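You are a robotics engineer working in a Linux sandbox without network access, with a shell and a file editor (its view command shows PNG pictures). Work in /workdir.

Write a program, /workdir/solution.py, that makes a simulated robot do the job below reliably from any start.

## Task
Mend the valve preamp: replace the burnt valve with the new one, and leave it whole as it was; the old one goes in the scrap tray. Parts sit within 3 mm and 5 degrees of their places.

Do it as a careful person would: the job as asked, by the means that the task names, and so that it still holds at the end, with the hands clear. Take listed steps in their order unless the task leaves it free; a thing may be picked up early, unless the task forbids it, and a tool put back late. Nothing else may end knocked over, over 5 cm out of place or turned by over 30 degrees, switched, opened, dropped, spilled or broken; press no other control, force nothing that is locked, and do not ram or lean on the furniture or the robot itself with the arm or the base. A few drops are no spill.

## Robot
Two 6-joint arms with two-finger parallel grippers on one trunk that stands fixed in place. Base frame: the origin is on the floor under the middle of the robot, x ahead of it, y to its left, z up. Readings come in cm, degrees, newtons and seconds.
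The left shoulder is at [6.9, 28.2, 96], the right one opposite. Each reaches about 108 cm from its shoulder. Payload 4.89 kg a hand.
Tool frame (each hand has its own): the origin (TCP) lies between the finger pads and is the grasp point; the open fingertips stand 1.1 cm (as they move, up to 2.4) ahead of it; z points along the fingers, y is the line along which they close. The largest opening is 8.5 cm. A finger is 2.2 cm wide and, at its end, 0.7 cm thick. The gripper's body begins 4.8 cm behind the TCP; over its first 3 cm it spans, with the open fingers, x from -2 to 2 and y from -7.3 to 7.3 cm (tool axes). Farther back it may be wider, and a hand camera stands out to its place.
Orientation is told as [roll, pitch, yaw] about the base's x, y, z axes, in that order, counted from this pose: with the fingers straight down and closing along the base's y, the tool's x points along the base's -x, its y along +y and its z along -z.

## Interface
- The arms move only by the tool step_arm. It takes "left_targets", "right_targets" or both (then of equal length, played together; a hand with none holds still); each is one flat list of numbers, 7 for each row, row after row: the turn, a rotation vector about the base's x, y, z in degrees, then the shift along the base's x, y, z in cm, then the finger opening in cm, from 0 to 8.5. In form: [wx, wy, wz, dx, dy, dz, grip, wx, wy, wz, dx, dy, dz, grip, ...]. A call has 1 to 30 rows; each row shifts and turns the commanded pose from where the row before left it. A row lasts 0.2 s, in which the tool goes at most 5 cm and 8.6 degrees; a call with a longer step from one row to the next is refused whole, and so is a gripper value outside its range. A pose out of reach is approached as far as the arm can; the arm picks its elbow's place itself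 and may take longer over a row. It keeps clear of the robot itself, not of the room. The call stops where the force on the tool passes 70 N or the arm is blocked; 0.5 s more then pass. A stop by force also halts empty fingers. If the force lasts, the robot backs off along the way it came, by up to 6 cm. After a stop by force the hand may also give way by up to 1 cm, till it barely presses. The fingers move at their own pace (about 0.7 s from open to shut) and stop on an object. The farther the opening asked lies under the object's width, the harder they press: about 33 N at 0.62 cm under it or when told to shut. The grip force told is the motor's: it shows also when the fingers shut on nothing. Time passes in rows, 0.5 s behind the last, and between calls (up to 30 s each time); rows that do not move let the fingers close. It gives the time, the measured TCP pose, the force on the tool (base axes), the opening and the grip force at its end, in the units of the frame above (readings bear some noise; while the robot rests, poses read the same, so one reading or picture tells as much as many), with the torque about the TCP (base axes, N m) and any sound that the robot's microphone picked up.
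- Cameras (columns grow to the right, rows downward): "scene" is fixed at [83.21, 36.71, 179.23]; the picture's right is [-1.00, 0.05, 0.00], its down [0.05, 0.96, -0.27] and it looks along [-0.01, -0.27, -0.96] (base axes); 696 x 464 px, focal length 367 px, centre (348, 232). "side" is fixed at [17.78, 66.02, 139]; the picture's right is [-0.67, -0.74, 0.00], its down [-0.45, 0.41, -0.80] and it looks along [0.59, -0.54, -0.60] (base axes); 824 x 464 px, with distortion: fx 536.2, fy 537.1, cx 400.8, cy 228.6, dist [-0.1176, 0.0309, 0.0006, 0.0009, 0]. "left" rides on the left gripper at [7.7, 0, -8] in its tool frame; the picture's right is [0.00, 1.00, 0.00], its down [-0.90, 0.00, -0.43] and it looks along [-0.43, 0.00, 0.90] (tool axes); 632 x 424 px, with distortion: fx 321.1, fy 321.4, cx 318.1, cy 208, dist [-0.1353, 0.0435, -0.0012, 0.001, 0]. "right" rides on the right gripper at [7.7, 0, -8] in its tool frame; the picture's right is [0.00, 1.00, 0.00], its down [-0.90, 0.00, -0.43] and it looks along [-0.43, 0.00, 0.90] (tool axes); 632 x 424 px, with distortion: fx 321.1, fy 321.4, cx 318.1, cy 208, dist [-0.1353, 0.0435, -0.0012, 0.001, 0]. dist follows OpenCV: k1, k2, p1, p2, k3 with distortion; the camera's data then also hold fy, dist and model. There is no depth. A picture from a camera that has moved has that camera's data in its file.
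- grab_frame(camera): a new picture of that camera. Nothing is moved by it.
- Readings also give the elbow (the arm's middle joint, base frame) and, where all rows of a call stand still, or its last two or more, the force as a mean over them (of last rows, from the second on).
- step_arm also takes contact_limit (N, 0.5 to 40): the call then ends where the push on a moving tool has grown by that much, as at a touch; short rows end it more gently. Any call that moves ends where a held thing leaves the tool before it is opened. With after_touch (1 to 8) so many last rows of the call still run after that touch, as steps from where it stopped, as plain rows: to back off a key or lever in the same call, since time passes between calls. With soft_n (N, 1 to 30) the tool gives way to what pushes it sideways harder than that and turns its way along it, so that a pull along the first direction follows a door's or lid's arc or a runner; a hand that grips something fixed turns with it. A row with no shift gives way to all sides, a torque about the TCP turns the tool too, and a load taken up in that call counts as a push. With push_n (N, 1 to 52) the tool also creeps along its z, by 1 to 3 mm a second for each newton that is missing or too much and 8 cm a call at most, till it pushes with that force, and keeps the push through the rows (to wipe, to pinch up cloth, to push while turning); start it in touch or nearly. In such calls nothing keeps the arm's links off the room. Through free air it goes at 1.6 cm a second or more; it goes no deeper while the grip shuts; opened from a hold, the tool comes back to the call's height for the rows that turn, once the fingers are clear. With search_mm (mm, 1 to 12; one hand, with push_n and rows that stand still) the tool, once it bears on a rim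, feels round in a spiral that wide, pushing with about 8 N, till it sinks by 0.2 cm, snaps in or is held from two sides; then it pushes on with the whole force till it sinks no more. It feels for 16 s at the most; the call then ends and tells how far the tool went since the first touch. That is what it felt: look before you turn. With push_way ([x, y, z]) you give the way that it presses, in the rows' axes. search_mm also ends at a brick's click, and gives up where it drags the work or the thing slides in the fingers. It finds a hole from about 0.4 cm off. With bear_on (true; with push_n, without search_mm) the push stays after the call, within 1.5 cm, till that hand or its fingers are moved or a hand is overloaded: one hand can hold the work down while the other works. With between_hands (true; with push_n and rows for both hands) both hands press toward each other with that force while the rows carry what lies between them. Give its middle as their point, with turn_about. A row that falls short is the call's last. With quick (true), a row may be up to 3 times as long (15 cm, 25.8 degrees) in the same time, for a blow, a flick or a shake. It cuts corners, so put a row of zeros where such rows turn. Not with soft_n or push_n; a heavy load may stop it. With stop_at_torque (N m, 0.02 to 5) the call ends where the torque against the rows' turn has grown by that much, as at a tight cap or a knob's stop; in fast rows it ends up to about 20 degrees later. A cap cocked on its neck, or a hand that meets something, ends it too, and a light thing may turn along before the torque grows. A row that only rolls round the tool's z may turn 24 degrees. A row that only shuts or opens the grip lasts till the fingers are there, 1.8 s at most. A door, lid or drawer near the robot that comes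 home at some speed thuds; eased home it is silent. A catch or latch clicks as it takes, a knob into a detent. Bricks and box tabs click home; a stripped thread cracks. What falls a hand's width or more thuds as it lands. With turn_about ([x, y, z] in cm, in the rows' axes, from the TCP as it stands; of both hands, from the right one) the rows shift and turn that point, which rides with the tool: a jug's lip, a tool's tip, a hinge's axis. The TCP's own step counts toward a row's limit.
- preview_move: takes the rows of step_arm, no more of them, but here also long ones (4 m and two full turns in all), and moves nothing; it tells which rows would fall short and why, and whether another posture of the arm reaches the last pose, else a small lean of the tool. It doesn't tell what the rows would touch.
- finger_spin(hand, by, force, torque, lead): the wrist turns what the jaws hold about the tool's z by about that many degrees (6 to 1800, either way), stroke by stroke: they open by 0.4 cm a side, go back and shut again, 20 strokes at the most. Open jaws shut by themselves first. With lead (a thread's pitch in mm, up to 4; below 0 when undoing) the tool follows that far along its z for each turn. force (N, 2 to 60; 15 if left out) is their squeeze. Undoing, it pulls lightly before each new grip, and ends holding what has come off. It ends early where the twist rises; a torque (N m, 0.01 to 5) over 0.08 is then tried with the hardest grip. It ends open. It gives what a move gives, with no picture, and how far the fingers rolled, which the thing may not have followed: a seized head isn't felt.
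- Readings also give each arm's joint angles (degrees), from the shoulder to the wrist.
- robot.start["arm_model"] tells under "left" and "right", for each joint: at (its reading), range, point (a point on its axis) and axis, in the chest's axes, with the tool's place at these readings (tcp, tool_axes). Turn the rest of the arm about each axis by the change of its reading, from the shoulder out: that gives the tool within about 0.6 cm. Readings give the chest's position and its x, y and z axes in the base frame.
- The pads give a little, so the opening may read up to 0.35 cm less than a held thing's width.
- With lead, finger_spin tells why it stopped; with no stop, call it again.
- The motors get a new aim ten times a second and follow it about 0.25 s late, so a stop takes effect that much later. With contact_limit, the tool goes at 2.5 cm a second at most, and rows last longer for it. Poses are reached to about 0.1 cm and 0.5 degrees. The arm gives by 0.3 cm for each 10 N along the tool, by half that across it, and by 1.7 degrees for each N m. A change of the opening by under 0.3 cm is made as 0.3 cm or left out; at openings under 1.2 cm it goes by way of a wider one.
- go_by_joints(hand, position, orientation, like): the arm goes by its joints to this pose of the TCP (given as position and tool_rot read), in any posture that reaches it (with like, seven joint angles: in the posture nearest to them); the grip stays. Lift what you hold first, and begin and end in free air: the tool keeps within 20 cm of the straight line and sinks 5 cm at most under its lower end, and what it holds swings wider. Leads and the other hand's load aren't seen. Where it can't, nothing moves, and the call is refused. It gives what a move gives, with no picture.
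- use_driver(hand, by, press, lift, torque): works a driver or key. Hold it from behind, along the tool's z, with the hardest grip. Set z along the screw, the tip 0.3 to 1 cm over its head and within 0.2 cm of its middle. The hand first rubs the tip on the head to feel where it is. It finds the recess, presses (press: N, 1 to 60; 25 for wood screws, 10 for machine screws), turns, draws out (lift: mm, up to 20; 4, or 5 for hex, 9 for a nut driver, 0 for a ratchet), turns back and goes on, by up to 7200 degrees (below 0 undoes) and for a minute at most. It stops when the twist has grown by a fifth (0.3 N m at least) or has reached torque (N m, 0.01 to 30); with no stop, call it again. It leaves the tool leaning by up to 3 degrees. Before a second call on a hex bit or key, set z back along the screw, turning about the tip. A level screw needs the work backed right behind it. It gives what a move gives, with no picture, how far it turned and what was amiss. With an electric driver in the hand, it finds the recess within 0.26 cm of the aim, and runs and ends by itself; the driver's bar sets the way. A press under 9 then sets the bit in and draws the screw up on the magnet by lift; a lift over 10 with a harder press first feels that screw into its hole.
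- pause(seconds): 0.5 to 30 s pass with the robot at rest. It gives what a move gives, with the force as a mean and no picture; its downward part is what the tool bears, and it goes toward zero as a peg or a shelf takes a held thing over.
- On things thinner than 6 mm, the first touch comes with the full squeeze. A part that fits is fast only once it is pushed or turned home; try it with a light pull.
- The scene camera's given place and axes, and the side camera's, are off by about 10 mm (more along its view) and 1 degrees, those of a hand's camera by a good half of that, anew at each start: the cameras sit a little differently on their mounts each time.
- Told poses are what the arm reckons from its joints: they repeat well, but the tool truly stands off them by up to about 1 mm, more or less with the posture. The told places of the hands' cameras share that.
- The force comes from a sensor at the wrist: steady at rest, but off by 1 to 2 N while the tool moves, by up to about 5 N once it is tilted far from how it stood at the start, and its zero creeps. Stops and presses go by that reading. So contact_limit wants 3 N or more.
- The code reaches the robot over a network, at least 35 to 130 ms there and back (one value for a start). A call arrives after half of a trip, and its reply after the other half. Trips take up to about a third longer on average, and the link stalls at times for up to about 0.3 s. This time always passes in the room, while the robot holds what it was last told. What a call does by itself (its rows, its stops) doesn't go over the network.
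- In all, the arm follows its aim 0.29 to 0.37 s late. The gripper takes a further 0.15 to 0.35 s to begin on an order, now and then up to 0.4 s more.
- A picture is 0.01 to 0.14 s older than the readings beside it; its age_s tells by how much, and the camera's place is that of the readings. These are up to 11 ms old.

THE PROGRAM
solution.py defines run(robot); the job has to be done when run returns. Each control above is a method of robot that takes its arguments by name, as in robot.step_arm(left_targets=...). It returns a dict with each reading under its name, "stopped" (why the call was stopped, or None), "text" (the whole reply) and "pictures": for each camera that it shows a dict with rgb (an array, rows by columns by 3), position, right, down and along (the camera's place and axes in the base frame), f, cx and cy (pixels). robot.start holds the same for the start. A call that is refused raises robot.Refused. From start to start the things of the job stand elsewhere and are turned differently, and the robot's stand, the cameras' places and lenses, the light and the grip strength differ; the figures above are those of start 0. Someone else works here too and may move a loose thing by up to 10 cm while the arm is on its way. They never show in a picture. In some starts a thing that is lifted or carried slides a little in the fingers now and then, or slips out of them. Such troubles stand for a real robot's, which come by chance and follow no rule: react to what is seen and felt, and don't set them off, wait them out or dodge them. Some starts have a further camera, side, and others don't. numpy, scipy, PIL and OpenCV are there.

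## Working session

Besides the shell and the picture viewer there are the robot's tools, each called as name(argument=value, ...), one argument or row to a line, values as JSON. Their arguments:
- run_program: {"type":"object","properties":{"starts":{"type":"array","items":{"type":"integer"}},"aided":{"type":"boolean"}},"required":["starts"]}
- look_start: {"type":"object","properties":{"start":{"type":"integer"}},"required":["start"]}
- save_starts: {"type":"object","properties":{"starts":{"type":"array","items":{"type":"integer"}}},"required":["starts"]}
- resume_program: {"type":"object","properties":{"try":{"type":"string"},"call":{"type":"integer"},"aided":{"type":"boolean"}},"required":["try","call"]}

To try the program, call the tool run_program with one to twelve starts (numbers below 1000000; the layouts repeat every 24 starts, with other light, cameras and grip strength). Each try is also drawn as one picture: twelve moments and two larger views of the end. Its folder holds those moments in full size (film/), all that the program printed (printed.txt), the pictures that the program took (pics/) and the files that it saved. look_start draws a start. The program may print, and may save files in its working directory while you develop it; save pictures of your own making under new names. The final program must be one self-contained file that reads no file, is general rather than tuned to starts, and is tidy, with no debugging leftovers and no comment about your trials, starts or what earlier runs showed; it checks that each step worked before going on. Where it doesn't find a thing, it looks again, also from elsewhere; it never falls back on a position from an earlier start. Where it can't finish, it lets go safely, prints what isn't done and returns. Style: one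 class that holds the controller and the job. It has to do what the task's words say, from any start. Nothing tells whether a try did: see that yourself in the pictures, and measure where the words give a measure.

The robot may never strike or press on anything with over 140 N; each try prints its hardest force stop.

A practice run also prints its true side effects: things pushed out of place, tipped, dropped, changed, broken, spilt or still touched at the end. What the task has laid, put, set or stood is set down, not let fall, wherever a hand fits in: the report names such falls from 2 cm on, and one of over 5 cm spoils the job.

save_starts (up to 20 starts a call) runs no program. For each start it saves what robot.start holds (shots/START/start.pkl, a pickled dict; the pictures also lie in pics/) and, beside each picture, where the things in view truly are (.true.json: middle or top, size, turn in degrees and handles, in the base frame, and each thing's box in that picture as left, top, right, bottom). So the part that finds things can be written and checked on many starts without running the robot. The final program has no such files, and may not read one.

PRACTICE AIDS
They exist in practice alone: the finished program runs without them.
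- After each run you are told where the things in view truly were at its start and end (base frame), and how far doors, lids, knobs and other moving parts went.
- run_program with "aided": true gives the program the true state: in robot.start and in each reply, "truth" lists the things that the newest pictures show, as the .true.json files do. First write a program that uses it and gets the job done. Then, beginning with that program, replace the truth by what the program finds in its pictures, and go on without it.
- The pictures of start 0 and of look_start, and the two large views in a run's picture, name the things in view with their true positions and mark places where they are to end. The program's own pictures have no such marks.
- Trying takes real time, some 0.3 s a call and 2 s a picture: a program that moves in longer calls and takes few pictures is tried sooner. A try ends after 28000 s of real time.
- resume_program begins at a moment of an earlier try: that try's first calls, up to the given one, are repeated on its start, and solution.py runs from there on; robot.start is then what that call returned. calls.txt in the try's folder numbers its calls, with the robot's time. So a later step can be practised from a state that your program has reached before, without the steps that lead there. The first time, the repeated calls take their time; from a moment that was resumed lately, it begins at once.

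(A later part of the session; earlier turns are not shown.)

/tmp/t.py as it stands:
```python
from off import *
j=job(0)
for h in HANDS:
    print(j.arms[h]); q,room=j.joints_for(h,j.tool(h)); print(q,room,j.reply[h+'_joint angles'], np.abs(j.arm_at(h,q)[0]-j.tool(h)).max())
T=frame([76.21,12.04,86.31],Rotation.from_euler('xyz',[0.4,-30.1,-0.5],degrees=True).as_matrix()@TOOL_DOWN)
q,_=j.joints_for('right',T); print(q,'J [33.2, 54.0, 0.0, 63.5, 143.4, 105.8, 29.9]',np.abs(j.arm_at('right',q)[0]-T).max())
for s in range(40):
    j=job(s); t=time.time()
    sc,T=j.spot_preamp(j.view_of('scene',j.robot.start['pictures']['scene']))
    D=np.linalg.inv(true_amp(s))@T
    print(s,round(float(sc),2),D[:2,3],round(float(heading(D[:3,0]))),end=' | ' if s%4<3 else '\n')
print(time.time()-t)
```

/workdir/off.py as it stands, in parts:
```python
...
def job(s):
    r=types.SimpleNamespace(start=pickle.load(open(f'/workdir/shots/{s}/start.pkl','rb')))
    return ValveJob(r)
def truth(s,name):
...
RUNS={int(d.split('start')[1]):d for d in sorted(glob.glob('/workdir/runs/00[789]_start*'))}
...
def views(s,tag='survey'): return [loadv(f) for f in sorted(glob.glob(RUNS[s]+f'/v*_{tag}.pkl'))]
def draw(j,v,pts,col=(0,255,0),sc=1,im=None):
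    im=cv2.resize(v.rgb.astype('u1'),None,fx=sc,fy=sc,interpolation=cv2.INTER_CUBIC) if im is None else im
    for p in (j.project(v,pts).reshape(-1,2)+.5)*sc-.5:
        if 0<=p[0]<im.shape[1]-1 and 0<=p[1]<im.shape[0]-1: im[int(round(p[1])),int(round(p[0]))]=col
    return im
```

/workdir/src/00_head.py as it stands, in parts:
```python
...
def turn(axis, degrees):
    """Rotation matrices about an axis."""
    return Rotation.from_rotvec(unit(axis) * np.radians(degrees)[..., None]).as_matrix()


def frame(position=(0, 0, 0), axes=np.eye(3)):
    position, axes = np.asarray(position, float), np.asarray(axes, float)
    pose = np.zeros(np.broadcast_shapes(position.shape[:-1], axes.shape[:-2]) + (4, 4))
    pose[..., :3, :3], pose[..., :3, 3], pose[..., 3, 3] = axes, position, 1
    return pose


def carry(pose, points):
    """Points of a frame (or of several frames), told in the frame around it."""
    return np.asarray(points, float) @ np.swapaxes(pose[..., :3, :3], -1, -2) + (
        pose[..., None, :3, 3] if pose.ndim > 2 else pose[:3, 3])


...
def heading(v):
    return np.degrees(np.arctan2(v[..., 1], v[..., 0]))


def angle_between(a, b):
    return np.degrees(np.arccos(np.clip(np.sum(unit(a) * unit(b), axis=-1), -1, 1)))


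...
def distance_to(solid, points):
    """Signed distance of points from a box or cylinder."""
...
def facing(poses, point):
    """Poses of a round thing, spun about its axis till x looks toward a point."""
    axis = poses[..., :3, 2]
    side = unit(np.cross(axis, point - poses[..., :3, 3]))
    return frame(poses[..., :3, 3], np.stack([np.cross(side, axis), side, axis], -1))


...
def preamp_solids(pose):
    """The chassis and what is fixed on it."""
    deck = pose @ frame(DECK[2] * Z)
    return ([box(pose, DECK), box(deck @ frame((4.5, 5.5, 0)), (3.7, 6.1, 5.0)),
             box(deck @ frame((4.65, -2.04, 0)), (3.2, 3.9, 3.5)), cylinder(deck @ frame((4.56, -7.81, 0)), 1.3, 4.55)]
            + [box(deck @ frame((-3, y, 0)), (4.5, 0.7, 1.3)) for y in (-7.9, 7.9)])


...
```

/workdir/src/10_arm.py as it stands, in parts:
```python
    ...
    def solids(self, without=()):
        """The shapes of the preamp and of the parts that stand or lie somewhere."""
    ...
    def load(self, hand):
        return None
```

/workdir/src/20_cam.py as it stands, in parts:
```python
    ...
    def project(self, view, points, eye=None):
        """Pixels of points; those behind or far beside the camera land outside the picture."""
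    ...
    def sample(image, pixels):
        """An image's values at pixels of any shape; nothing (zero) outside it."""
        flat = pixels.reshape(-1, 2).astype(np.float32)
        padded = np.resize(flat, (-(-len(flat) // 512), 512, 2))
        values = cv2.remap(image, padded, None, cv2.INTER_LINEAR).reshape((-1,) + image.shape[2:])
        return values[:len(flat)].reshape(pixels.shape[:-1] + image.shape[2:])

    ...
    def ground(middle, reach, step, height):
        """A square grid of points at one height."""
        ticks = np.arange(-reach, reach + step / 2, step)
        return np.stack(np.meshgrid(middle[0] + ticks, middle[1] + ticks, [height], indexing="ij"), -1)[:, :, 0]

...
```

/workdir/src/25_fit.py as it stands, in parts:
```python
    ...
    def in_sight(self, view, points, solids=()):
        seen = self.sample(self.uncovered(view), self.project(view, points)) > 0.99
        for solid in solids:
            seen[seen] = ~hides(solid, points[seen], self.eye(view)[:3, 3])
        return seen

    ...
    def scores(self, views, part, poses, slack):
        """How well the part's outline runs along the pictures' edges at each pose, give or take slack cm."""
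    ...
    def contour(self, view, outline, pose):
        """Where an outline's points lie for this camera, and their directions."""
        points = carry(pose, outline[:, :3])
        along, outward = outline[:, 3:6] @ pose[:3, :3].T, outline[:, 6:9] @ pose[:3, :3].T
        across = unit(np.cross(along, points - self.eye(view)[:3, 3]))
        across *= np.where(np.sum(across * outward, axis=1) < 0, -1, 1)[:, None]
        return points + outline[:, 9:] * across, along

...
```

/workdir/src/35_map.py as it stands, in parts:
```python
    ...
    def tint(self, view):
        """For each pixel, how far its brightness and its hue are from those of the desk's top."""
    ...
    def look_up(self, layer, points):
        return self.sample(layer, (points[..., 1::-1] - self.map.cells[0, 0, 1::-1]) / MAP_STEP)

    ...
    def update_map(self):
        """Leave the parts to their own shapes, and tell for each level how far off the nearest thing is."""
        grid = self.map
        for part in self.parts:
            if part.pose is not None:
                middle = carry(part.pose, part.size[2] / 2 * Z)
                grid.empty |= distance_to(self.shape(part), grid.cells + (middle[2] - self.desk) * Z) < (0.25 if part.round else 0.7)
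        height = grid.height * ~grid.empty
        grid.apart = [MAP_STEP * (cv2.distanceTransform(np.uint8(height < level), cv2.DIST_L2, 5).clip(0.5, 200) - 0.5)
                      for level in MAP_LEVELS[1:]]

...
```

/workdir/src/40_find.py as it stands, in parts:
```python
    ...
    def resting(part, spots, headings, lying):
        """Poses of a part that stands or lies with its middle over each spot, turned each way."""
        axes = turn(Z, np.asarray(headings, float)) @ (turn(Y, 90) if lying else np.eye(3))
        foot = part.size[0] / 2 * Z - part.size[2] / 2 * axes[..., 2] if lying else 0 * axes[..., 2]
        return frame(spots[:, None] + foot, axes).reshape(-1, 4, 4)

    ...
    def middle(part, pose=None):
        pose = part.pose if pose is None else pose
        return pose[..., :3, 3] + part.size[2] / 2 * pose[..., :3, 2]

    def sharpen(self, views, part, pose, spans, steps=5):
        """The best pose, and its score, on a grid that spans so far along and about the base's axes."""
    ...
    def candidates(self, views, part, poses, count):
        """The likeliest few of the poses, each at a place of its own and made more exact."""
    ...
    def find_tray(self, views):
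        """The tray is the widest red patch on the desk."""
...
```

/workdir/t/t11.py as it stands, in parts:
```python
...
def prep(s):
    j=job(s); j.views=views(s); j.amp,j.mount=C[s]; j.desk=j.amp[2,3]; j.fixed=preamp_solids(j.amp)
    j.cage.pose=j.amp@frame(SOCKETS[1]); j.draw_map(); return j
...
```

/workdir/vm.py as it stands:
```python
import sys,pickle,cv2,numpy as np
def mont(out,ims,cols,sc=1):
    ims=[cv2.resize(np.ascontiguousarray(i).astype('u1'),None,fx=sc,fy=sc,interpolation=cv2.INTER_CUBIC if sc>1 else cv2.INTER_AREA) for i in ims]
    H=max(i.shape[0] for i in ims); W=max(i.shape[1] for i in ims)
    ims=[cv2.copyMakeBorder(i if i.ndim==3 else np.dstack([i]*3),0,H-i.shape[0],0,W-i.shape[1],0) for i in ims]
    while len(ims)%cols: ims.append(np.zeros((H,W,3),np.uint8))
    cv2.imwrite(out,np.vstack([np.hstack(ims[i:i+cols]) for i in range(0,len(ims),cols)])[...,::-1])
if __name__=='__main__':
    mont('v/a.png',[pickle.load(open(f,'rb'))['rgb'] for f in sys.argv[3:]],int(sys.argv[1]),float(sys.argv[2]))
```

```bash
cd /workdir; cat > t/t12.py <<'E'
from off import *
from t.t11 import prep
ims=[]
for s in (9,18,20,21,26,30,34,37,38):
    j=prep(s); T=truth(s,'new valve'); c=np.array([*T['centre'][:2],j.desk])
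    P=j.resting(j.new,j.ground(c,.6,.3,j.desk).reshape(-1,3),range(0,360,5),True)
    sc=j.scores(j.views,j.new,P,.06); p=P[sc.argmax()]
    print(s,'%.2f'%sc.max(),'coarse %.2f'%j.scores(j.views,j.new,p[None],.2)[0],j.look_up(j.map.bare,c[None]),[round(j.scores([v],j.new,p[None],.06)[0],2) for v in j.views],T['yaw'],heading(p[:3,2]).round())
    for v in j.views:
        x,y=j.project(v,c+Z); ims.append(cv2.getRectSubPix(v.rgb,(70,70),(x,y))*j.in_sight(v,(c+Z)[None])[0])
mont('v/a.png',ims,10,1.8)
E
./py t/t12.py
```

```text
9 0.15 coarse 0.11 [0.41] [np.float64(0.01), np.float64(0.03), np.float64(0.14), np.float64(0.21), np.float64(0.35), np.float64(0.18), np.float64(0.11), np.float64(0.23), np.float64(0.07), np.float64(0.13)] 37.0 45.0
18 0.21 coarse 0.15 [0.] [np.float64(0.35), np.float64(0.28), np.float64(0.19), np.float64(-0.11), np.float64(0.19), np.float64(0.3), np.float64(0.33), np.float64(0.0), np.float64(0.21), np.float64(0.14)] -138.0 -135.0
20 0.19 coarse 0.15 [0.] [np.float64(-0.13), np.float64(0.23), np.float64(0.14), np.float64(0.0), np.float64(0.3), np.float64(0.31), np.float64(0.25), np.float64(0.26), np.float64(0.14), np.float64(0.0)] -28.0 -30.0
21 0.26 coarse 0.18 [0.] [np.float64(0.17), np.float64(0.19), np.float64(0.3), np.float64(0.05), np.float64(0.25), np.float64(0.37), np.float64(0.36), np.float64(0.38), np.float64(0.33), np.float64(0.23)] -34.0 -125.0
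26 0.17 coarse 0.11 [0.] [np.float64(-0.26), np.float64(0.27), np.float64(0.19), np.float64(0.08), np.float64(0.16), np.float64(0.29), np.float64(0.17), np.float64(0.3), np.float64(0.34), np.float64(0.17)] -61.0 -60.0
30 0.26 coarse 0.20 [0.] [np.float64(0.29), np.float64(0.0), np.float64(0.19), np.float64(0.0), np.float64(0.17), np.float64(0.3), np.float64(0.29), np.float64(0.32), np.float64(0.0), np.float64(0.0)] -148.0 -150.0
34 0.23 coarse 0.18 [0.] [np.float64(0.1), np.float64(0.0), np.float64(0.13), np.float64(0.0), np.float64(0.34), np.float64(0.34), np.float64(0.0), np.float64(0.31), np.float64(0.0), np.float64(0.21)] -53.0 -55.0
37 0.25 coarse 0.18 [0.] [np.float64(0.32), np.float64(0.48), np.float64(0.25), np.float64(0.23), np.float64(0.17), np.float64(0.4), np.float64(0.23), np.float64(0.0), np.float64(0.2), np.float64(0.02)] -19.0 -15.0
38 0.24 coarse 0.18 [0.] [np.float64(0.07), np.float64(0.0), np.float64(0.15), np.float64(0.18), np.float64(0.37), np.float64(0.32), np.float64(0.24), np.float64(0.19), np.float64(0.27), np.float64(0.36)] -123.0 -35.0
```

View /workdir/v/a.png

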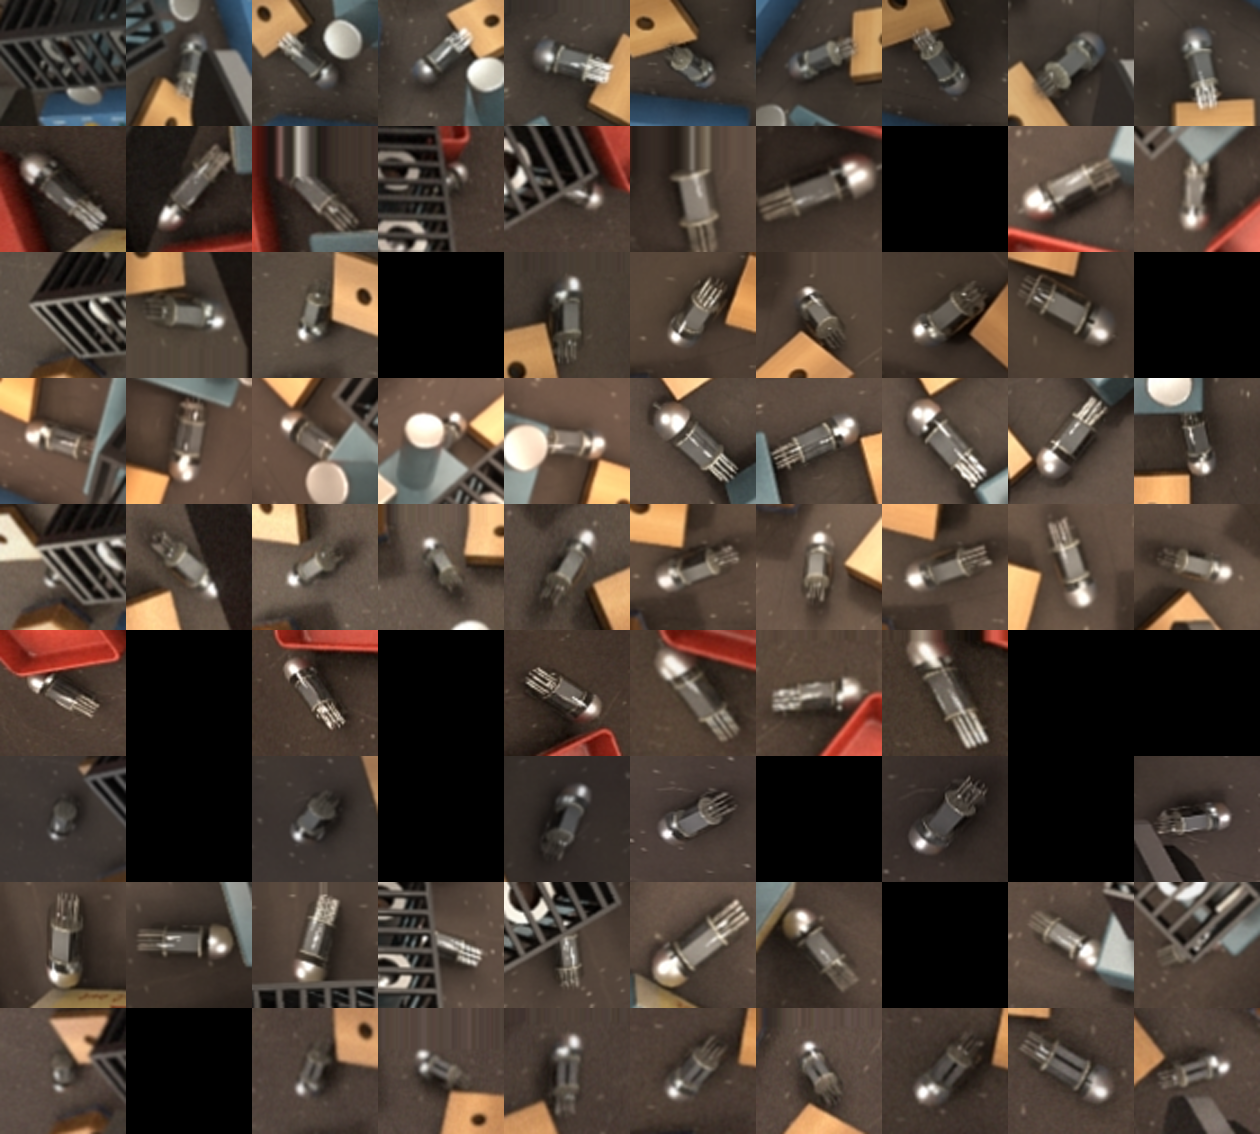

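```bash
cd /workdir; cat > t/t13.py <<'E'
from off import *
from t.t11 import prep
ims=[];O={}
for s in sorted(RUNS):
    j=prep(s); T=truth(s,'new valve'); c=np.array([*T['centre'][:2],j.desk])
    cells=j.map.cells+1.05*Z
    seen=np.array([j.in_sight(v,cells,j.solids()) for v in j.views])
    t=np.array([j.sample(j.tint(v),j.project(v,cells)) for v in j.views])
    pale=np.clip(t[...,0]/0.8,0,1)*np.clip((0.24-t[...,1])/0.1,0,1)
    m=(pale*seen).sum(0)/np.maximum(seen.sum(0),2)
    best=np.full(m.shape,-9.,'f4'); arg=np.zeros(m.shape)
    patch=j.ground((0,0),4.5,MAP_STEP,0)[...,:2]
    for yaw in range(0,360,10):
        u,w=np.moveaxis(patch@turn(Z,yaw)[:2,:2],-1,0)
        dome=np.hypot(u-1.9,w)<0.8; body=(np.abs(w)<0.55)&(u>-2.8)&(u<0.8)
        d=np.hypot(np.maximum(np.abs(u)-2,0),w); ring=(d>1.35)&(d<2.1)
        a,b,r=(cv2.filter2D(m.astype('f4'),-1,k/k.sum()) for k in (dome,body,ring))
        sc=np.minimum(a-1.5*r,2.5*(b-r))+0.5*(a-1.5*r)
        arg[sc>best]=yaw; best=np.maximum(best,sc)
    out=[]; b=best.copy()
    for k in range(3):
        i=np.unravel_index(b.argmax(),b.shape); out.append('%.2f(%.1f,%d)'%(b[i],np.linalg.norm(cells[i][:2]-c[:2]),(arg[i]-T['yaw']+90)%180-90)); b[np.linalg.norm(cells-cells[i],axis=-1)<5]=-9
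    print(s,*out,end=' | ' if len(ims)%2==0 else '\n')
    g=carry(j.amp,j.ground((0,0),42,.3,0))[60:230]
    ims.append(j.look_up(m.astype('f4'),g)[::-1,::-1]*255)
mont('v/a.png',ims,5,1)
E
./py t/t13.py
```

```text
0 0.99(0.4,12) 0.94(54.1,-58) 0.71(40.8,62) | 4 1.25(46.9,75) 1.11(0.6,5) 0.88(52.6,15)
9 1.18(56.1,53) 1.01(69.3,-37) 0.91(39.6,73) | 16 1.00(66.7,-71) 0.91(61.4,-81) 0.80(39.6,-61)
17 1.37(65.2,6) 1.20(69.5,-84) 0.89(0.4,-4) | 18 1.16(69.1,48) 0.78(0.2,-2) 0.77(30.4,-32)
19 1.13(67.6,3) 0.91(46.5,23) 0.85(77.0,3) | 20 1.23(63.5,-62) 1.02(77.5,28) 0.96(46.0,-42)
21 0.84(68.2,-46) 0.73(65.4,84) 0.69(22.5,14) | 22 1.01(66.9,-88) 1.00(40.4,2) 0.94(0.6,82)
23 1.24(61.4,-6) 1.19(49.2,84) 0.95(34.5,-76) | 25 1.37(63.9,-36) 0.96(39.6,-16) 0.75(44.6,-6)
26 1.00(43.2,-9) 0.96(76.7,61) 0.87(62.3,-29) | 27 1.29(55.6,-44) 0.85(42.6,-24) 0.79(0.4,6)
29 1.24(66.5,-85) 0.93(20.0,-65) 0.84(25.7,-75) | 30 1.24(75.0,58) 0.99(88.5,-32) 0.88(53.0,78)
31 1.23(70.5,73) 1.23(56.4,-17) 0.79(42.4,3) | 32 1.31(73.4,52) 1.26(78.9,42) 0.97(0.3,2)
34 1.19(69.1,-37) 0.98(83.8,53) 0.91(52.0,-17) | 35 1.30(68.7,16) 0.81(0.4,-4) 0.81(48.2,26)
36 1.33(62.4,18) 0.92(17.7,38) 0.81(31.2,-2) | 37 1.17(67.6,-71) 0.97(76.1,19) 0.88(30.3,-51)
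38 1.19(65.9,33) 0.97(80.7,-57) 0.94(48.0,53) | 39 1.27(63.0,56) 1.04(65.9,-34) 0.87(0.1,6)
```

View /workdir/v/a.png

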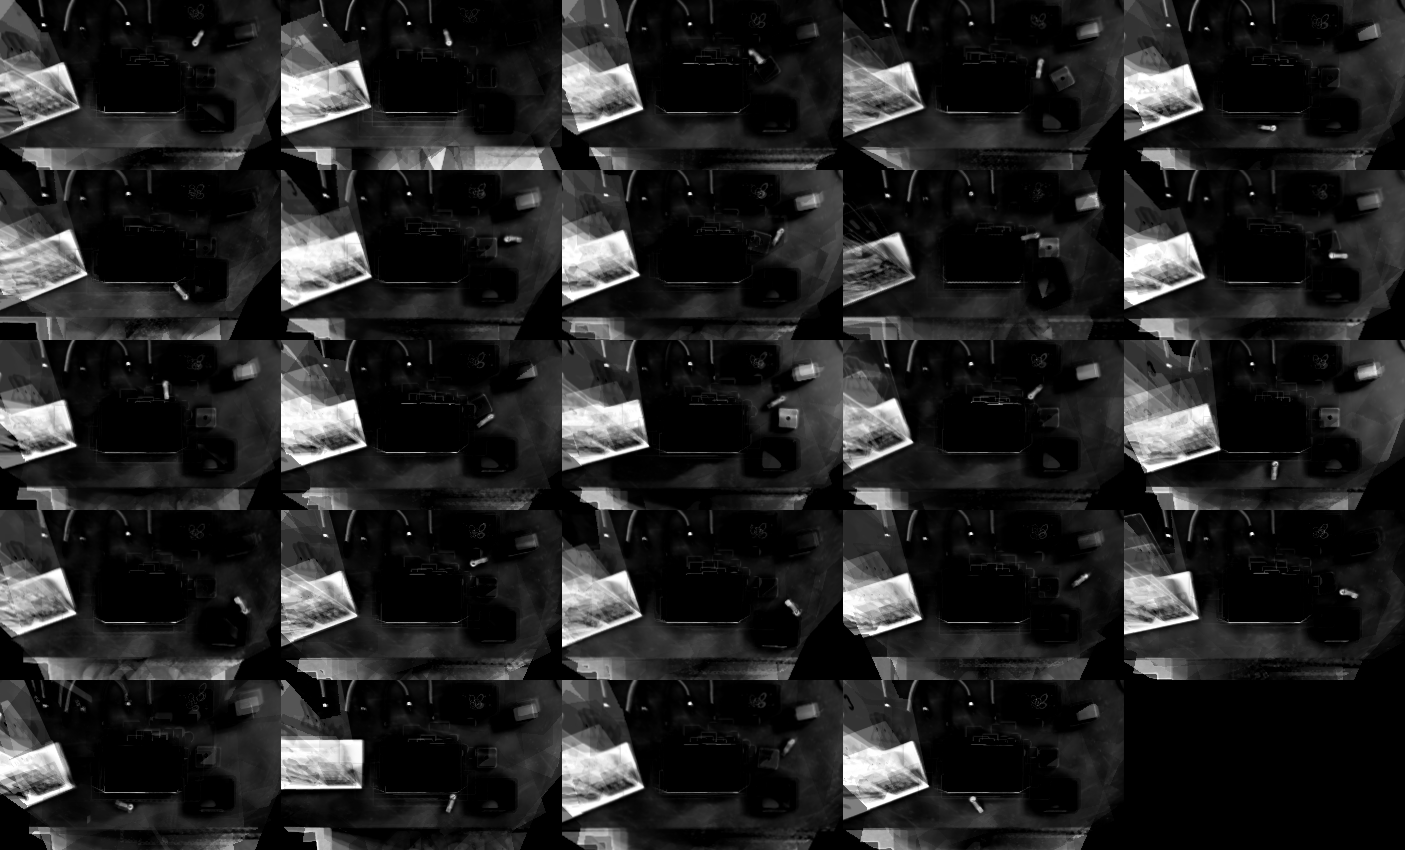

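```bash
cd /workdir; cat >> src/40_find.py <<'E'

    def pale_bars(self, views, count):
        """Poses at which a valve may lie: where the views show a pale bar with a bright end on the desk."""
        cells = self.map.cells + VALVE[0] / 2 * Z
        seen = np.array([self.in_sight(view, cells, self.solids([self.new])) for view in views])
        grey, hue = np.moveaxis([self.sample(self.tint(view), self.project(view, cells)) for view in views], -1, 0)
        pale = np.sum(seen * np.clip(grey / 0.8, 0, 1) * np.clip(2.4 - 10 * hue, 0, 1), axis=0) / np.maximum(seen.sum(axis=0), 1)
        patch, headings, scores = self.ground((0, 0), 4.5, MAP_STEP, 0), range(0, 360, 10), []
        for way in headings:
            along, across, _ = np.moveaxis(patch @ turn(Z, way), -1, 0)
            apart = np.hypot(np.maximum(np.abs(along) - 2, 0), across)
            dome, body, around = (cv2.filter2D(pale, -1, area / area.sum()) for area in (
                np.hypot(along - 1.9, across) < 0.8, (np.abs(across) < 0.55) & (np.abs(along + 1) < 1.8), np.abs(apart - 1.7) < 0.4))
            scores.append(np.minimum(dome - 1.5 * around, 2.5 * (body - around)) + 0.5 * (dome - 1.5 * around))
        best = np.max(scores, axis=0) * (ndimage.uniform_filter(self.map.bare, 27) > 0.2) * (self.map.height < 4)
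        found = []
        for _ in range(count):
            cell = np.unravel_index(np.argmax(best), best.shape)
            pose = self.resting(self.new, self.map.cells[cell][None], [headings[np.argmax(scores, axis=0)[cell]]], True)[0]
            pose, score = self.sharpen(views, self.new, pose, (0.6, 0.6, 0, 0, 0, 15), 9)
            found.append((pose, best[cell] + 2 * score))
            best[np.linalg.norm(cells - cells[cell], axis=-1) < 4] = 0
        return sorted(found, key=lambda entry: -entry[1])
E
cat > t/t14.py <<'E'
from off import *
from t.t11 import prep
O={}
for s in sorted(RUNS):
    j=prep(s); t=time.time(); j.tray.pose=j.find_tray(j.views)[0]; j.update_map()
    F=j.pale_bars(j.views,4); T=truth(s,'new valve'); O[s]=(j.tray.pose,F)
    print(s,' '.join('%.2f(%.1f,%d)'%(sc,np.linalg.norm(j.middle(j.new,p)[:2]-T['centre'][:2]),(heading(p[:3,2])-T['yaw']+90)%180-90) for p,sc in F[:3]),end=' | ' if len(O)%2 else '\n')
pickle.dump(O,open('t/found.pkl','wb'))
E
./py t/t14.py
```

```text
0 2.01(0.0,0) 1.00(43.3,-34) 0.78(41.1,58) | 4 2.03(0.3,1) 1.39(47.7,80) 0.96(32.8,-81)
9 1.31(56.8,46) 1.10(43.2,70) 1.03(0.4,3) | 16 1.38(66.9,-69) 1.37(0.2,-1) 1.15(39.8,-58)
17 1.74(0.3,0) 1.35(70.1,-89) 1.30(66.7,12) | 18 1.61(69.8,45) 1.22(0.1,-2) 0.94(69.1,55)
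19 1.43(68.1,0) 1.03(48.8,21) 0.91(44.8,30) | 20 1.28(45.9,-39) 1.07(49.5,-35) 0.98(65.8,-48)
21 1.02(68.9,-61) 0.96(45.5,-6) 0.91(20.5,85) | 22 1.81(0.1,89) 1.40(67.6,89) 1.20(79.0,10)
23 1.54(50.1,89) 1.26(61.6,-1) 1.17(35.0,-73) | 25 1.42(0.1,0) 1.32(66.0,-26) 1.09(42.0,-17)
26 1.25(43.7,-6) 1.16(71.6,-14) 1.12(50.3,-17) | 27 1.55(0.1,-1) 1.21(57.8,-34) 1.12(45.9,-17)
29 1.20(68.1,-78) 1.15(20.4,-61) 0.99(62.1,-77) | 30 1.60(75.4,59) 1.25(0.2,-3) 1.20(53.6,81)
31 1.66(56.9,-19) 1.66(0.3,0) 1.34(70.5,68) | 32 1.72(79.7,67) 1.31(0.4,-1) 1.19(75.6,58)
34 1.57(69.9,-39) 1.41(78.9,-22) 0.99(84.2,58) | 35 1.74(69.5,9) 1.37(0.3,-4) 1.01(45.7,88)
36 1.39(0.1,1) 1.23(63.8,24) 0.93(18.1,45) | 37 1.48(68.0,-73) 1.24(75.7,24) 1.14(29.5,-62)
38 1.26(47.6,55) 1.12(52.6,53) 1.12(0.1,-89) | 39 1.51(0.1,-1) 1.11(64.2,69) 1.07(66.6,-39)
```

```bash
cd /workdir; python3 - <<'E'
p='src/40_find.py'; s=open(p).read()
s=s.replace("""        best = np.max(scores, axis=0) * (ndimage.uniform_filter(self.map.bare, 27) > 0.2) * (self.map.height < 4)
""","""        best = np.max(scores, axis=0) * (ndimage.uniform_filter(self.map.bare, 27) > 0.2) * (self.map.height < 4)
        best -= 0.05 * np.maximum(distance_to(box(self.amp, DECK), cells) - 18, 0)
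""").replace("axis=-1) < 4] = 0","axis=-1) < 4] = -1")
open(p,'w').write(s)
E
sed -i "s/'%.2f(%.1f,%d)'%(sc,\(.*\),(heading(p\[:3,2\])-T\['yaw'\]+90)%180-90)/'%.2f(%.1f)%s'%(sc,\1,carry(np.linalg.inv(j.amp),j.middle(j.new,p))[:2].round().astype(int))/" t/t14.py; ./py t/t14.py
```

```text
0 2.01(0.0)[ 15 -17] 1.00(43.3)[-6 21] 0.78(41.1)[ 0 21] | 4 2.03(0.3)[16 -8] 1.03(37.8)[-7 23] 0.96(32.8)[-5 18]
9 1.13(47.6)[-9 28] 1.10(43.2)[-7 24] 1.03(0.4)[ 10 -16] | 16 1.37(0.2)[  7 -17] 1.15(39.8)[-6 21] 1.09(45.1)[-8 26]
17 1.74(0.3)[-11  -1] 1.14(22.4)[-6 21] 1.08(26.9)[-8 26] | 18 1.22(0.1)[-10 -12] 0.91(34.8)[-6 23] 0.88(30.7)[-3 18]
19 1.55(0.2)[  6 -27] 1.03(48.8)[-7 20] 1.02(54.0)[-8 25] | 20 1.28(45.9)[-5 22] 1.07(49.5)[-6 25] 1.00(0.2)[  7 -22]
21 1.13(0.1)[  7 -14] 0.71(37.9)[-2 23] 0.67(40.4)[ 7 26] | 22 1.81(0.1)[  1 -22] 1.15(42.5)[-6 20] 1.02(46.7)[-7 24]
23 1.18(42.3)[-7 30] 1.17(35.0)[-5 23] 1.09(0.4)[12 -8] | 25 1.42(0.1)[  3 -19] 1.09(42.0)[-6 22] 0.91(37.7)[-5 18]
26 1.25(43.7)[-5 20] 1.12(50.3)[-7 26] 1.11(54.3)[-8 30] | 27 1.55(0.1)[ 11 -15] 1.12(45.9)[-6 27] 0.94(40.5)[-4 22]
29 1.53(0.1)[-12  -3] 1.15(20.4)[-6 17] 0.98(26.3)[-8 23] | 30 1.20(53.6)[-5 23] 1.17(0.2)[ -2 -30] 0.95(57.3)[-6 27]
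31 1.66(0.3)[ 11 -17] 1.12(42.4)[-5 22] 0.74(41.9)[ 7 25] | 32 1.31(0.4)[ -2 -27] 1.15(48.7)[-5 22] 0.95(52.1)[-7 25]
34 1.35(0.2)[  6 -29] 1.10(56.0)[-7 25] 1.06(60.4)[-9 30] | 35 1.37(0.3)[  2 -25] 1.03(52.8)[-7 27] 1.01(45.7)[-3 21]
36 1.39(0.1)[-11   5] 1.19(23.5)[-8 28] 0.93(18.1)[-6 22] | 37 1.25(0.2)[-10  -9] 1.14(29.5)[-5 20] 0.94(36.6)[-5 27]
38 1.26(47.6)[-6 20] 1.12(55.9)[-9 28] 1.12(52.6)[-8 25] | 39 1.51(0.1)[-10   2] 1.07(24.7)[-8 27] 1.07(20.9)[-7 23]
```

```bash
cd /workdir; sed -i 's/ \* (self.map.height < 4)/ * (ndimage.maximum_filter(self.map.height, 17) < 13)/' src/40_find.py; ./py t/t14.py | sed 's/\[[^]]*\]//g'
```

```text
0 2.01(0.0) 0.76(41.9) 0.64(22.0) | 4 2.03(0.3) 0.96(32.8) 0.77(28.9)
9 1.03(0.4) 0.67(38.3) 0.65(22.6) | 16 1.37(0.2) 0.72(48.3) 0.62(39.6)
17 1.74(0.3) 0.77(30.1) 0.64(33.1) | 18 0.89(1.1) 0.76(37.5) 0.71(35.8)
19 1.55(0.2) 0.81(55.3) 0.70(34.7) | 20 1.00(0.2) 0.65(30.1) 0.52(46.0)
21 0.73(3.3) 0.69(45.5) 0.67(40.4) | 22 1.81(0.1) 0.72(45.7) 0.55(32.8)
23 1.09(0.4) 0.59(31.7) 0.58(14.8) | 25 1.42(0.1) 0.69(40.4) 0.68(29.6)
26 0.90(0.1) 0.84(4.9) 0.73(29.3) | 27 1.55(0.1) 0.77(21.8) 0.77(45.9)
29 1.53(0.1) 0.96(26.7) 0.96(22.0) | 30 1.17(0.2) 0.83(55.9) 0.60(50.9)
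31 1.66(0.3) 0.74(41.9) 0.64(23.2) | 32 1.31(0.4) 0.74(51.6) 0.70(39.1)
34 1.35(0.2) 0.73(52.4) 0.57(36.5) | 35 1.37(0.3) 0.79(48.4) 0.72(34.8)
36 1.39(0.1) 0.88(17.6) 0.58(27.1) | 37 1.22(0.2) 1.14(29.5) 0.94(36.6)
38 1.12(0.1) 0.85(48.3) 0.76(33.0) | 39 1.51(0.1) 0.69(31.8) 0.67(25.6)
```

```bash
cd /workdir; python3 - <<'E'
p='src/35_map.py'; s=open(p).read()
s=s.replace("        height = grid.height * ~grid.empty\n","        grid.height = grid.height * ~grid.empty\n").replace("np.uint8(height < level)","np.uint8(grid.height < level)")
open(p,'w').write(s)
E
./py t/t14.py | sed 's/\[[^]]*\]//g' | grep -E "^(18|20) "; cat > t/t15.py <<'E'
from off import *
from t.t11 import prep
O=pickle.load(open('t/found.pkl','rb')); ims=[]
C=pickle.load(open('t/cal.pkl','rb'))
for s in sorted(RUNS):
    V=views(s,'valve')
    if len(V)<2 or s==32: continue
    j=job(s); j.amp,j.mount=C[s]; j.desk=j.amp[2,3]; j.fixed=preamp_solids(j.amp); j.cage.pose=j.amp@frame(SOCKETS[1]); j.tray.pose=O[s][0]
    P=j.new; p=O[s][1][0][0]; T=truth(s,'new valve'); m=j.middle(P,p)*(1,1,0)+j.desk*Z
    F=j.candidates(V,P,j.resting(P,j.ground(m,4,.5,j.desk).reshape(-1,3),range(0,360,12),True),3)
    rev=j.sharpen(V,P,F[0][0]@frame(6*Z,turn(X,180)),(1.5,1.5,0,0,0,10),15)[1]
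    p,sc=j.sharpen(V,P,F[0][0],(.3,.3,.4,12,12,6))
    q,sh=j.fit(V,P,p,(.5,.5,.5,8,8,0),((0,4),(0,2.5),(0,2)),j.solids([P]),axes=p[:3,:3])
    r,sh2=j.fit(V,P,F[0][0],(.5,.5,0,0,0,8),((0,4),(0,2.5),(0,2)),j.solids([P]))
    e=lambda p:'%s h%.1f t%.1f'%((j.middle(P,p)-[*T['centre'][:2],j.desk+1.05]).round(2),(heading(p[:3,2])-T['yaw']+45)%90-45,90-angle_between(p[:3,2],Z))
    print(s,'sc %.2f %.2f rev %.2f 6d %.2f'%(F[0][1],F[1][1],rev,sc),e(q),'%.2f'%sh,'|',e(r),'%.2f'%sh2)
    for v in V:
        im=draw(j,v,j.contour(v,P.outline,facing(q,j.eye(v)[:3,3]))[0]); x,y=j.project(v,j.middle(P,q)); ims.append(cv2.getRectSubPix(im,(130,130),(round(x)+.5,round(y)+.5)))
mont('v/a.png',ims,9,1.2)
E
./py t/t15.py
```

```text
0 sc 0.54 0.33 rev 0.28 6d 0.61 [ 0.09  0.01 -0.26] h-0.5 t0.5 0.77 | [ 0.07 -0.02  0.  ] h-0.5 t0.0 0.76
4 sc 0.44 0.27 rev 0.25 6d 0.48 [0.13 0.1  0.01] h0.6 t1.3 0.82 | [0.15 0.11 0.  ] h0.6 t0.0 0.83
9 sc 0.27 0.19 rev 0.13 6d 0.38 [-0.13 -0.06  0.15] h1.3 t-15.0 0.78 | [-0.02 -0.01  0.  ] h-1.3 t0.0 0.51
16 sc 0.46 0.26 rev 0.20 6d 0.46 [-0.18  0.1   0.02] h0.5 t-3.0 0.81 | [-0.21  0.1   0.  ] h0.8 t0.0 0.71
17 sc 0.49 0.26 rev 0.21 6d 0.50 [ 0.08  0.1  -0.15] h0.4 t-3.8 0.81 | [0.05 0.04 0.  ] h-0.3 t0.0 0.67
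18 sc 0.50 0.26 rev 0.22 6d 0.49 [-0.08  0.05  0.07] h0.7 t1.3 0.87 | [-0.07  0.07  0.  ] h0.7 t0.0 0.81
19 sc 0.44 0.29 rev 0.30 6d 0.43 [-0.03 -0.21  0.13] h0.4 t-4.6 0.78 | [-0.04 -0.17  0.  ] h0.4 t0.0 0.73
20 sc 0.54 0.25 rev 0.25 6d 0.52 [-0.11  0.19  0.  ] h0.4 t0.2 0.82 | [-0.11  0.19  0.  ] h0.4 t0.0 0.84
21 sc 0.47 0.25 rev 0.20 6d 0.47 [-0.07  0.13 -0.08] h0.4 t-2.5 0.76 | [-0.06  0.12  0.  ] h1.0 t0.0 0.80
22 sc 0.52 0.26 rev 0.23 6d 0.50 [-0.05 -0.07  0.08] h0.5 t-1.0 0.83 | [-0.06 -0.05  0.  ] h0.6 t0.0 0.85
23 sc 0.47 0.24 rev 0.11 6d 0.47 [-0.13 -0.1   0.04] h0.9 t-5.4 0.80 | [-0.17 -0.1   0.  ] h0.5 t0.0 0.80
25 sc 0.55 0.28 rev 0.21 6d 0.55 [-0.05  0.05  0.14] h-0.2 t2.4 0.73 | [-0.06  0.1   0.  ] h0.2 t0.0 0.67
26 sc 0.60 0.28 rev 0.34 6d 0.58 [-0.09  0.08 -0.08] h0.6 t1.9 0.92 | [-0.1   0.07  0.  ] h0.7 t0.0 0.83
27 sc 0.42 0.23 rev 0.22 6d 0.45 [ 0.01 -0.11  0.23] h-1.4 t-4.2 0.75 | [-0.   -0.03  0.  ] h-0.5 t0.0 0.64
29 sc 0.48 0.28 rev 0.17 6d 0.47 [-0.16 -0.04  0.05] h-0.2 t-1.1 0.78 | [-0.15 -0.03  0.  ] h-0.3 t0.0 0.83
30 sc 0.41 0.26 rev 0.17 6d 0.40 [-0.04  0.07 -0.01] h-1.0 t3.1 0.71 | [-0.02  0.09  0.  ] h-1.5 t0.0 0.67
31 sc 0.40 0.24 rev 0.18 6d 0.45 [ 0.12 -0.22  0.12] h-0.1 t-3.7 0.74 | [ 0.04 -0.21  0.  ] h-1.3 t0.0 0.68
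34 sc 0.45 0.27 rev 0.20 6d 0.49 [-0.1   0.04  0.05] h1.1 t-1.1 0.75 | [-0.12  0.06  0.  ] h0.7 t0.0 0.78
35 sc 0.41 0.20 rev 0.22 6d 0.41 [ 0.03 -0.14  0.04] h0.1 t-1.1 0.70 | [ 0.04 -0.13  0.  ] h0.1 t0.0 0.77
37 sc 0.50 0.37 rev 0.26 6d 0.49 [-0.17  0.19  0.02] h-0.0 t-1.5 0.90 | [-0.16  0.19  0.  ] h-0.0 t0.0 0.83
38 sc 0.47 0.23 rev 0.20 6d 0.48 [-0.02  0.09  0.11] h-0.6 t1.4 0.74 | [-0.02  0.11  0.  ] h-0.2 t0.0 0.67
```

View /workdir/v/a.png

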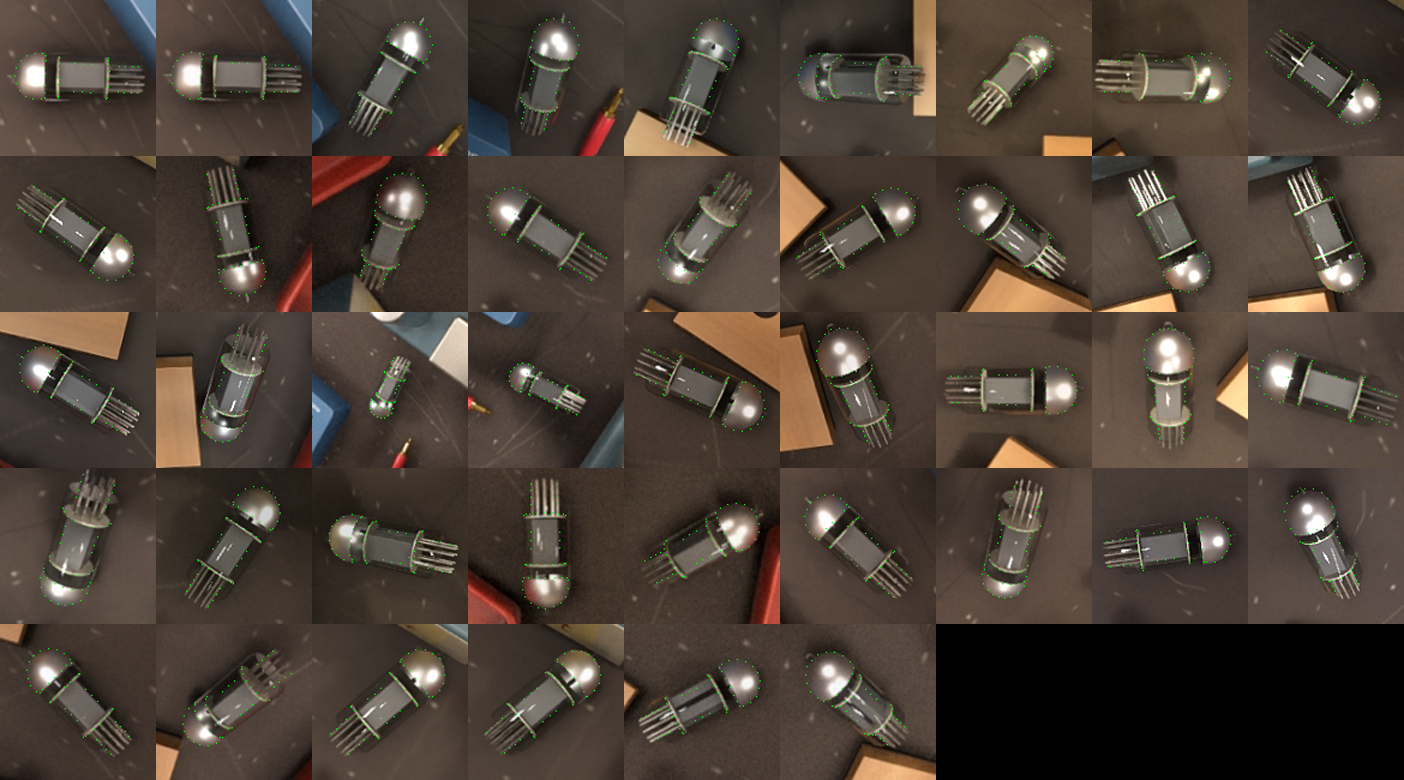

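```bash
cd /workdir; grep -h -o -i -E "(search|felt|sank|rim|heard|left the tool|slid)[^]]{0,200}" runs/01[0-3]_*/printed.txt runs/00[56]*/printed.txt | sed 's/[0-9.-]\+/N/g' | sort | uniq -c | sort -rn | head -20; cat ex.py | head -20; grep -n "search" runs/01[0-2]*/calls.txt | cut -c1-400 | head -4; ls runs/013_start3/pics | head -50 | tr '\n' ' '
```

```text
     36 heard: pop'
      3 search [N, N, N
      3 heard: snap'
      2 sank and bears again, or is held from two sides; the commanded pose is now the measured one'
      2 sank and bears again, or is held from ['the left tool went since the first touch: [N, N, N
      1 left the tool; the commanded pose is now the  [
def extra(l): return [x[:200] for x in l['text'].split('\n') if not x.startswith(('left','right','chest','t:','truth','stopped'))]
def sh(b,h,tag=''):
    l=b.last; print(tag,l[h+'_position'],l[h+'_tool_rot'],l[h+'_wrist_force'],l[h+'_wrist_torque'],l[h+'_width'],l[h+'_grip_force'],(l['stopped'] or '')[28:80],extra(l))
def tr(b,name): print('   TRUTH',[(t['centre'],t['yaw'],t['tilt']) for t in b.r.grab_frame(camera='left')['truth'] if name in t['name']])
000_left.json 000_left.png 000_right.json 000_right.png 000_scene.json 000_scene.png 000_side.json 000_side.png 006_left.json 006_left.png 008_left.json 008_left.png 010_left.json 010_left.png 013_left.json 013_left.png 014_scene.json 014_scene.png 
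```

```bash
cd /workdir; grep -h -E "sank|^search|snap" runs/01[0-2]_*/printed.txt | cut -c1-420 | head; grep -h "left the tool" runs/013_start3/*.txt | cut -c1-300; cat e5.py | head -50
```

```text
   search [81.91, 9.17, 81.11] [0.8, -1.2, 0.2] [2.0, 1.1, 1.2] [0.09, 0.04, -0.01] 2.07 20.0 stopped in row 2 (left hand): it sank and bears again, or is held from ['the left tool went since the first touch: [-0.26, -0.09, 0.0]', 'stopped in row 2 (left hand): it sank and bears again, or is held from two sides; the commanded pose is now the measured one']
   search [82.14, 9.3, 81.06] [-0.1, 0.3, 0.2] [0.2, -0.2, 1.2] [-0.02, 0.04, 0.01] 2.07 19.3 stopped in row 2 (left hand): it sank and bears again, or is held from ['the left tool went since the first touch: [-0.28, 0.14, -0.59]', 'stopped in row 2 (left hand): it sank and bears again, or is held from two sides; the commanded pose is now the measured one']
    [82.05, 9.28, 81.13] [0.1, -0.3, -0.4] [-8.7, 5.0, 25.4] [0.12, 0.16, 0.03] 2.07 32.8  ['heard: snap']
    [82.15, 9.2, 84.28] [-0.7, 0.0, 67.2] [-1.5, 0.6, 21.5] [0.06, 0.14, 0.02] 0.0 22.4  ['heard: snap']
    [82.14, 9.25, 81.24] [0.2, 0.0, 0.1] [5.2, 1.2, 4.6] [0.07, 0.08, 0.0] 2.89 33.0  ['heard: snap']
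e cage up9    t=  12.0 w=4.0 g=1.5 ([-0.0, 0.0, -11.8], -90.0, 0) stopped in row 2 (left hand): the held thing left the tool; the commanded pose is now the  []
def press(b,h,n,dz=-.2):
    for i in range(n):
        b.rows(h,[[0,0,0,0,0,dz,b.grip[h]]]); sh(b,h,'   ')
        if 'heard' in b.last['text']: break
def run(robot):
    b=B(robot); h='left'; g=b.grip[h]=0
    R=rpy(0,0,67)
    b.move(h,[82,9.2,83],R); b.move(h,[82,9.2,83],R);
    b.move(h,[82,9.2,80.5],R,step=.25,contact_limit=3); sh(b,h,f'touch'); tr(b,'burnt')
    b.setgrip(h,3.6); b.move(h,[82,9.2,86],R); tr(b,'burnt'); b.setgrip(h,0); sh(b,h,'closed'); b.pic(h,'a')
    b.move(h,[82,9.2,83],R,step=.25,contact_limit=3); sh(b,h,f'touch top')
    press(b,h,12); tr(b,'burnt')
    b.move(h,[82,9.2,88],R); tr(b,'burnt')
    R=rpy(0,0,0)
    b.move(h,[83,-.6,88],R,g=4.5); b.move(h,[83,-.6,77.2],R,contact_limit=5); b.setgrip(h,0); sh(b,h,'shield'); tr(b,'shield')
    b.move(h,[83,-.6,90],R); b.move(h,[82,9.2,90],R); b.move(h,[82,9.2,89],R); tr(b,'shield')
    b.move(h,[82,9.2,81.5],R,step=.4,contact_limit=3); sh(b,h,'touch'); tr(b,'shield')
    press(b,h,12); tr(b,'shield')
    b.move(h,b.pos(h)+[0,0,.01],R); b.setgrip(h,4.2); b.move(h,[82,9.2,92],R); tr(b,'shield')
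    R=rpy(0,0,-90)
    b.move(h,[72,14,92],R,g=8.5); b.move(h,[72,14,77.2],R,contact_limit=5); b.setgrip(h,0); sh(b,h,'cage'); tr(b,'cage')
    b.move(h,[72,14,91.5],R); b.move(h,[82,14,91.5],R); b.move(h,[82,14,90.5],R); tr(b,'cage')
    b.move(h,[82,14,81.5],R,step=.4,contact_limit=3); sh(b,h,'touch'); tr(b,'cage')
    press(b,h,12); tr(b,'cage')
    b.setgrip(h,8.5); b.move(h,[82,14,92],R); tr(b,'cage')
```

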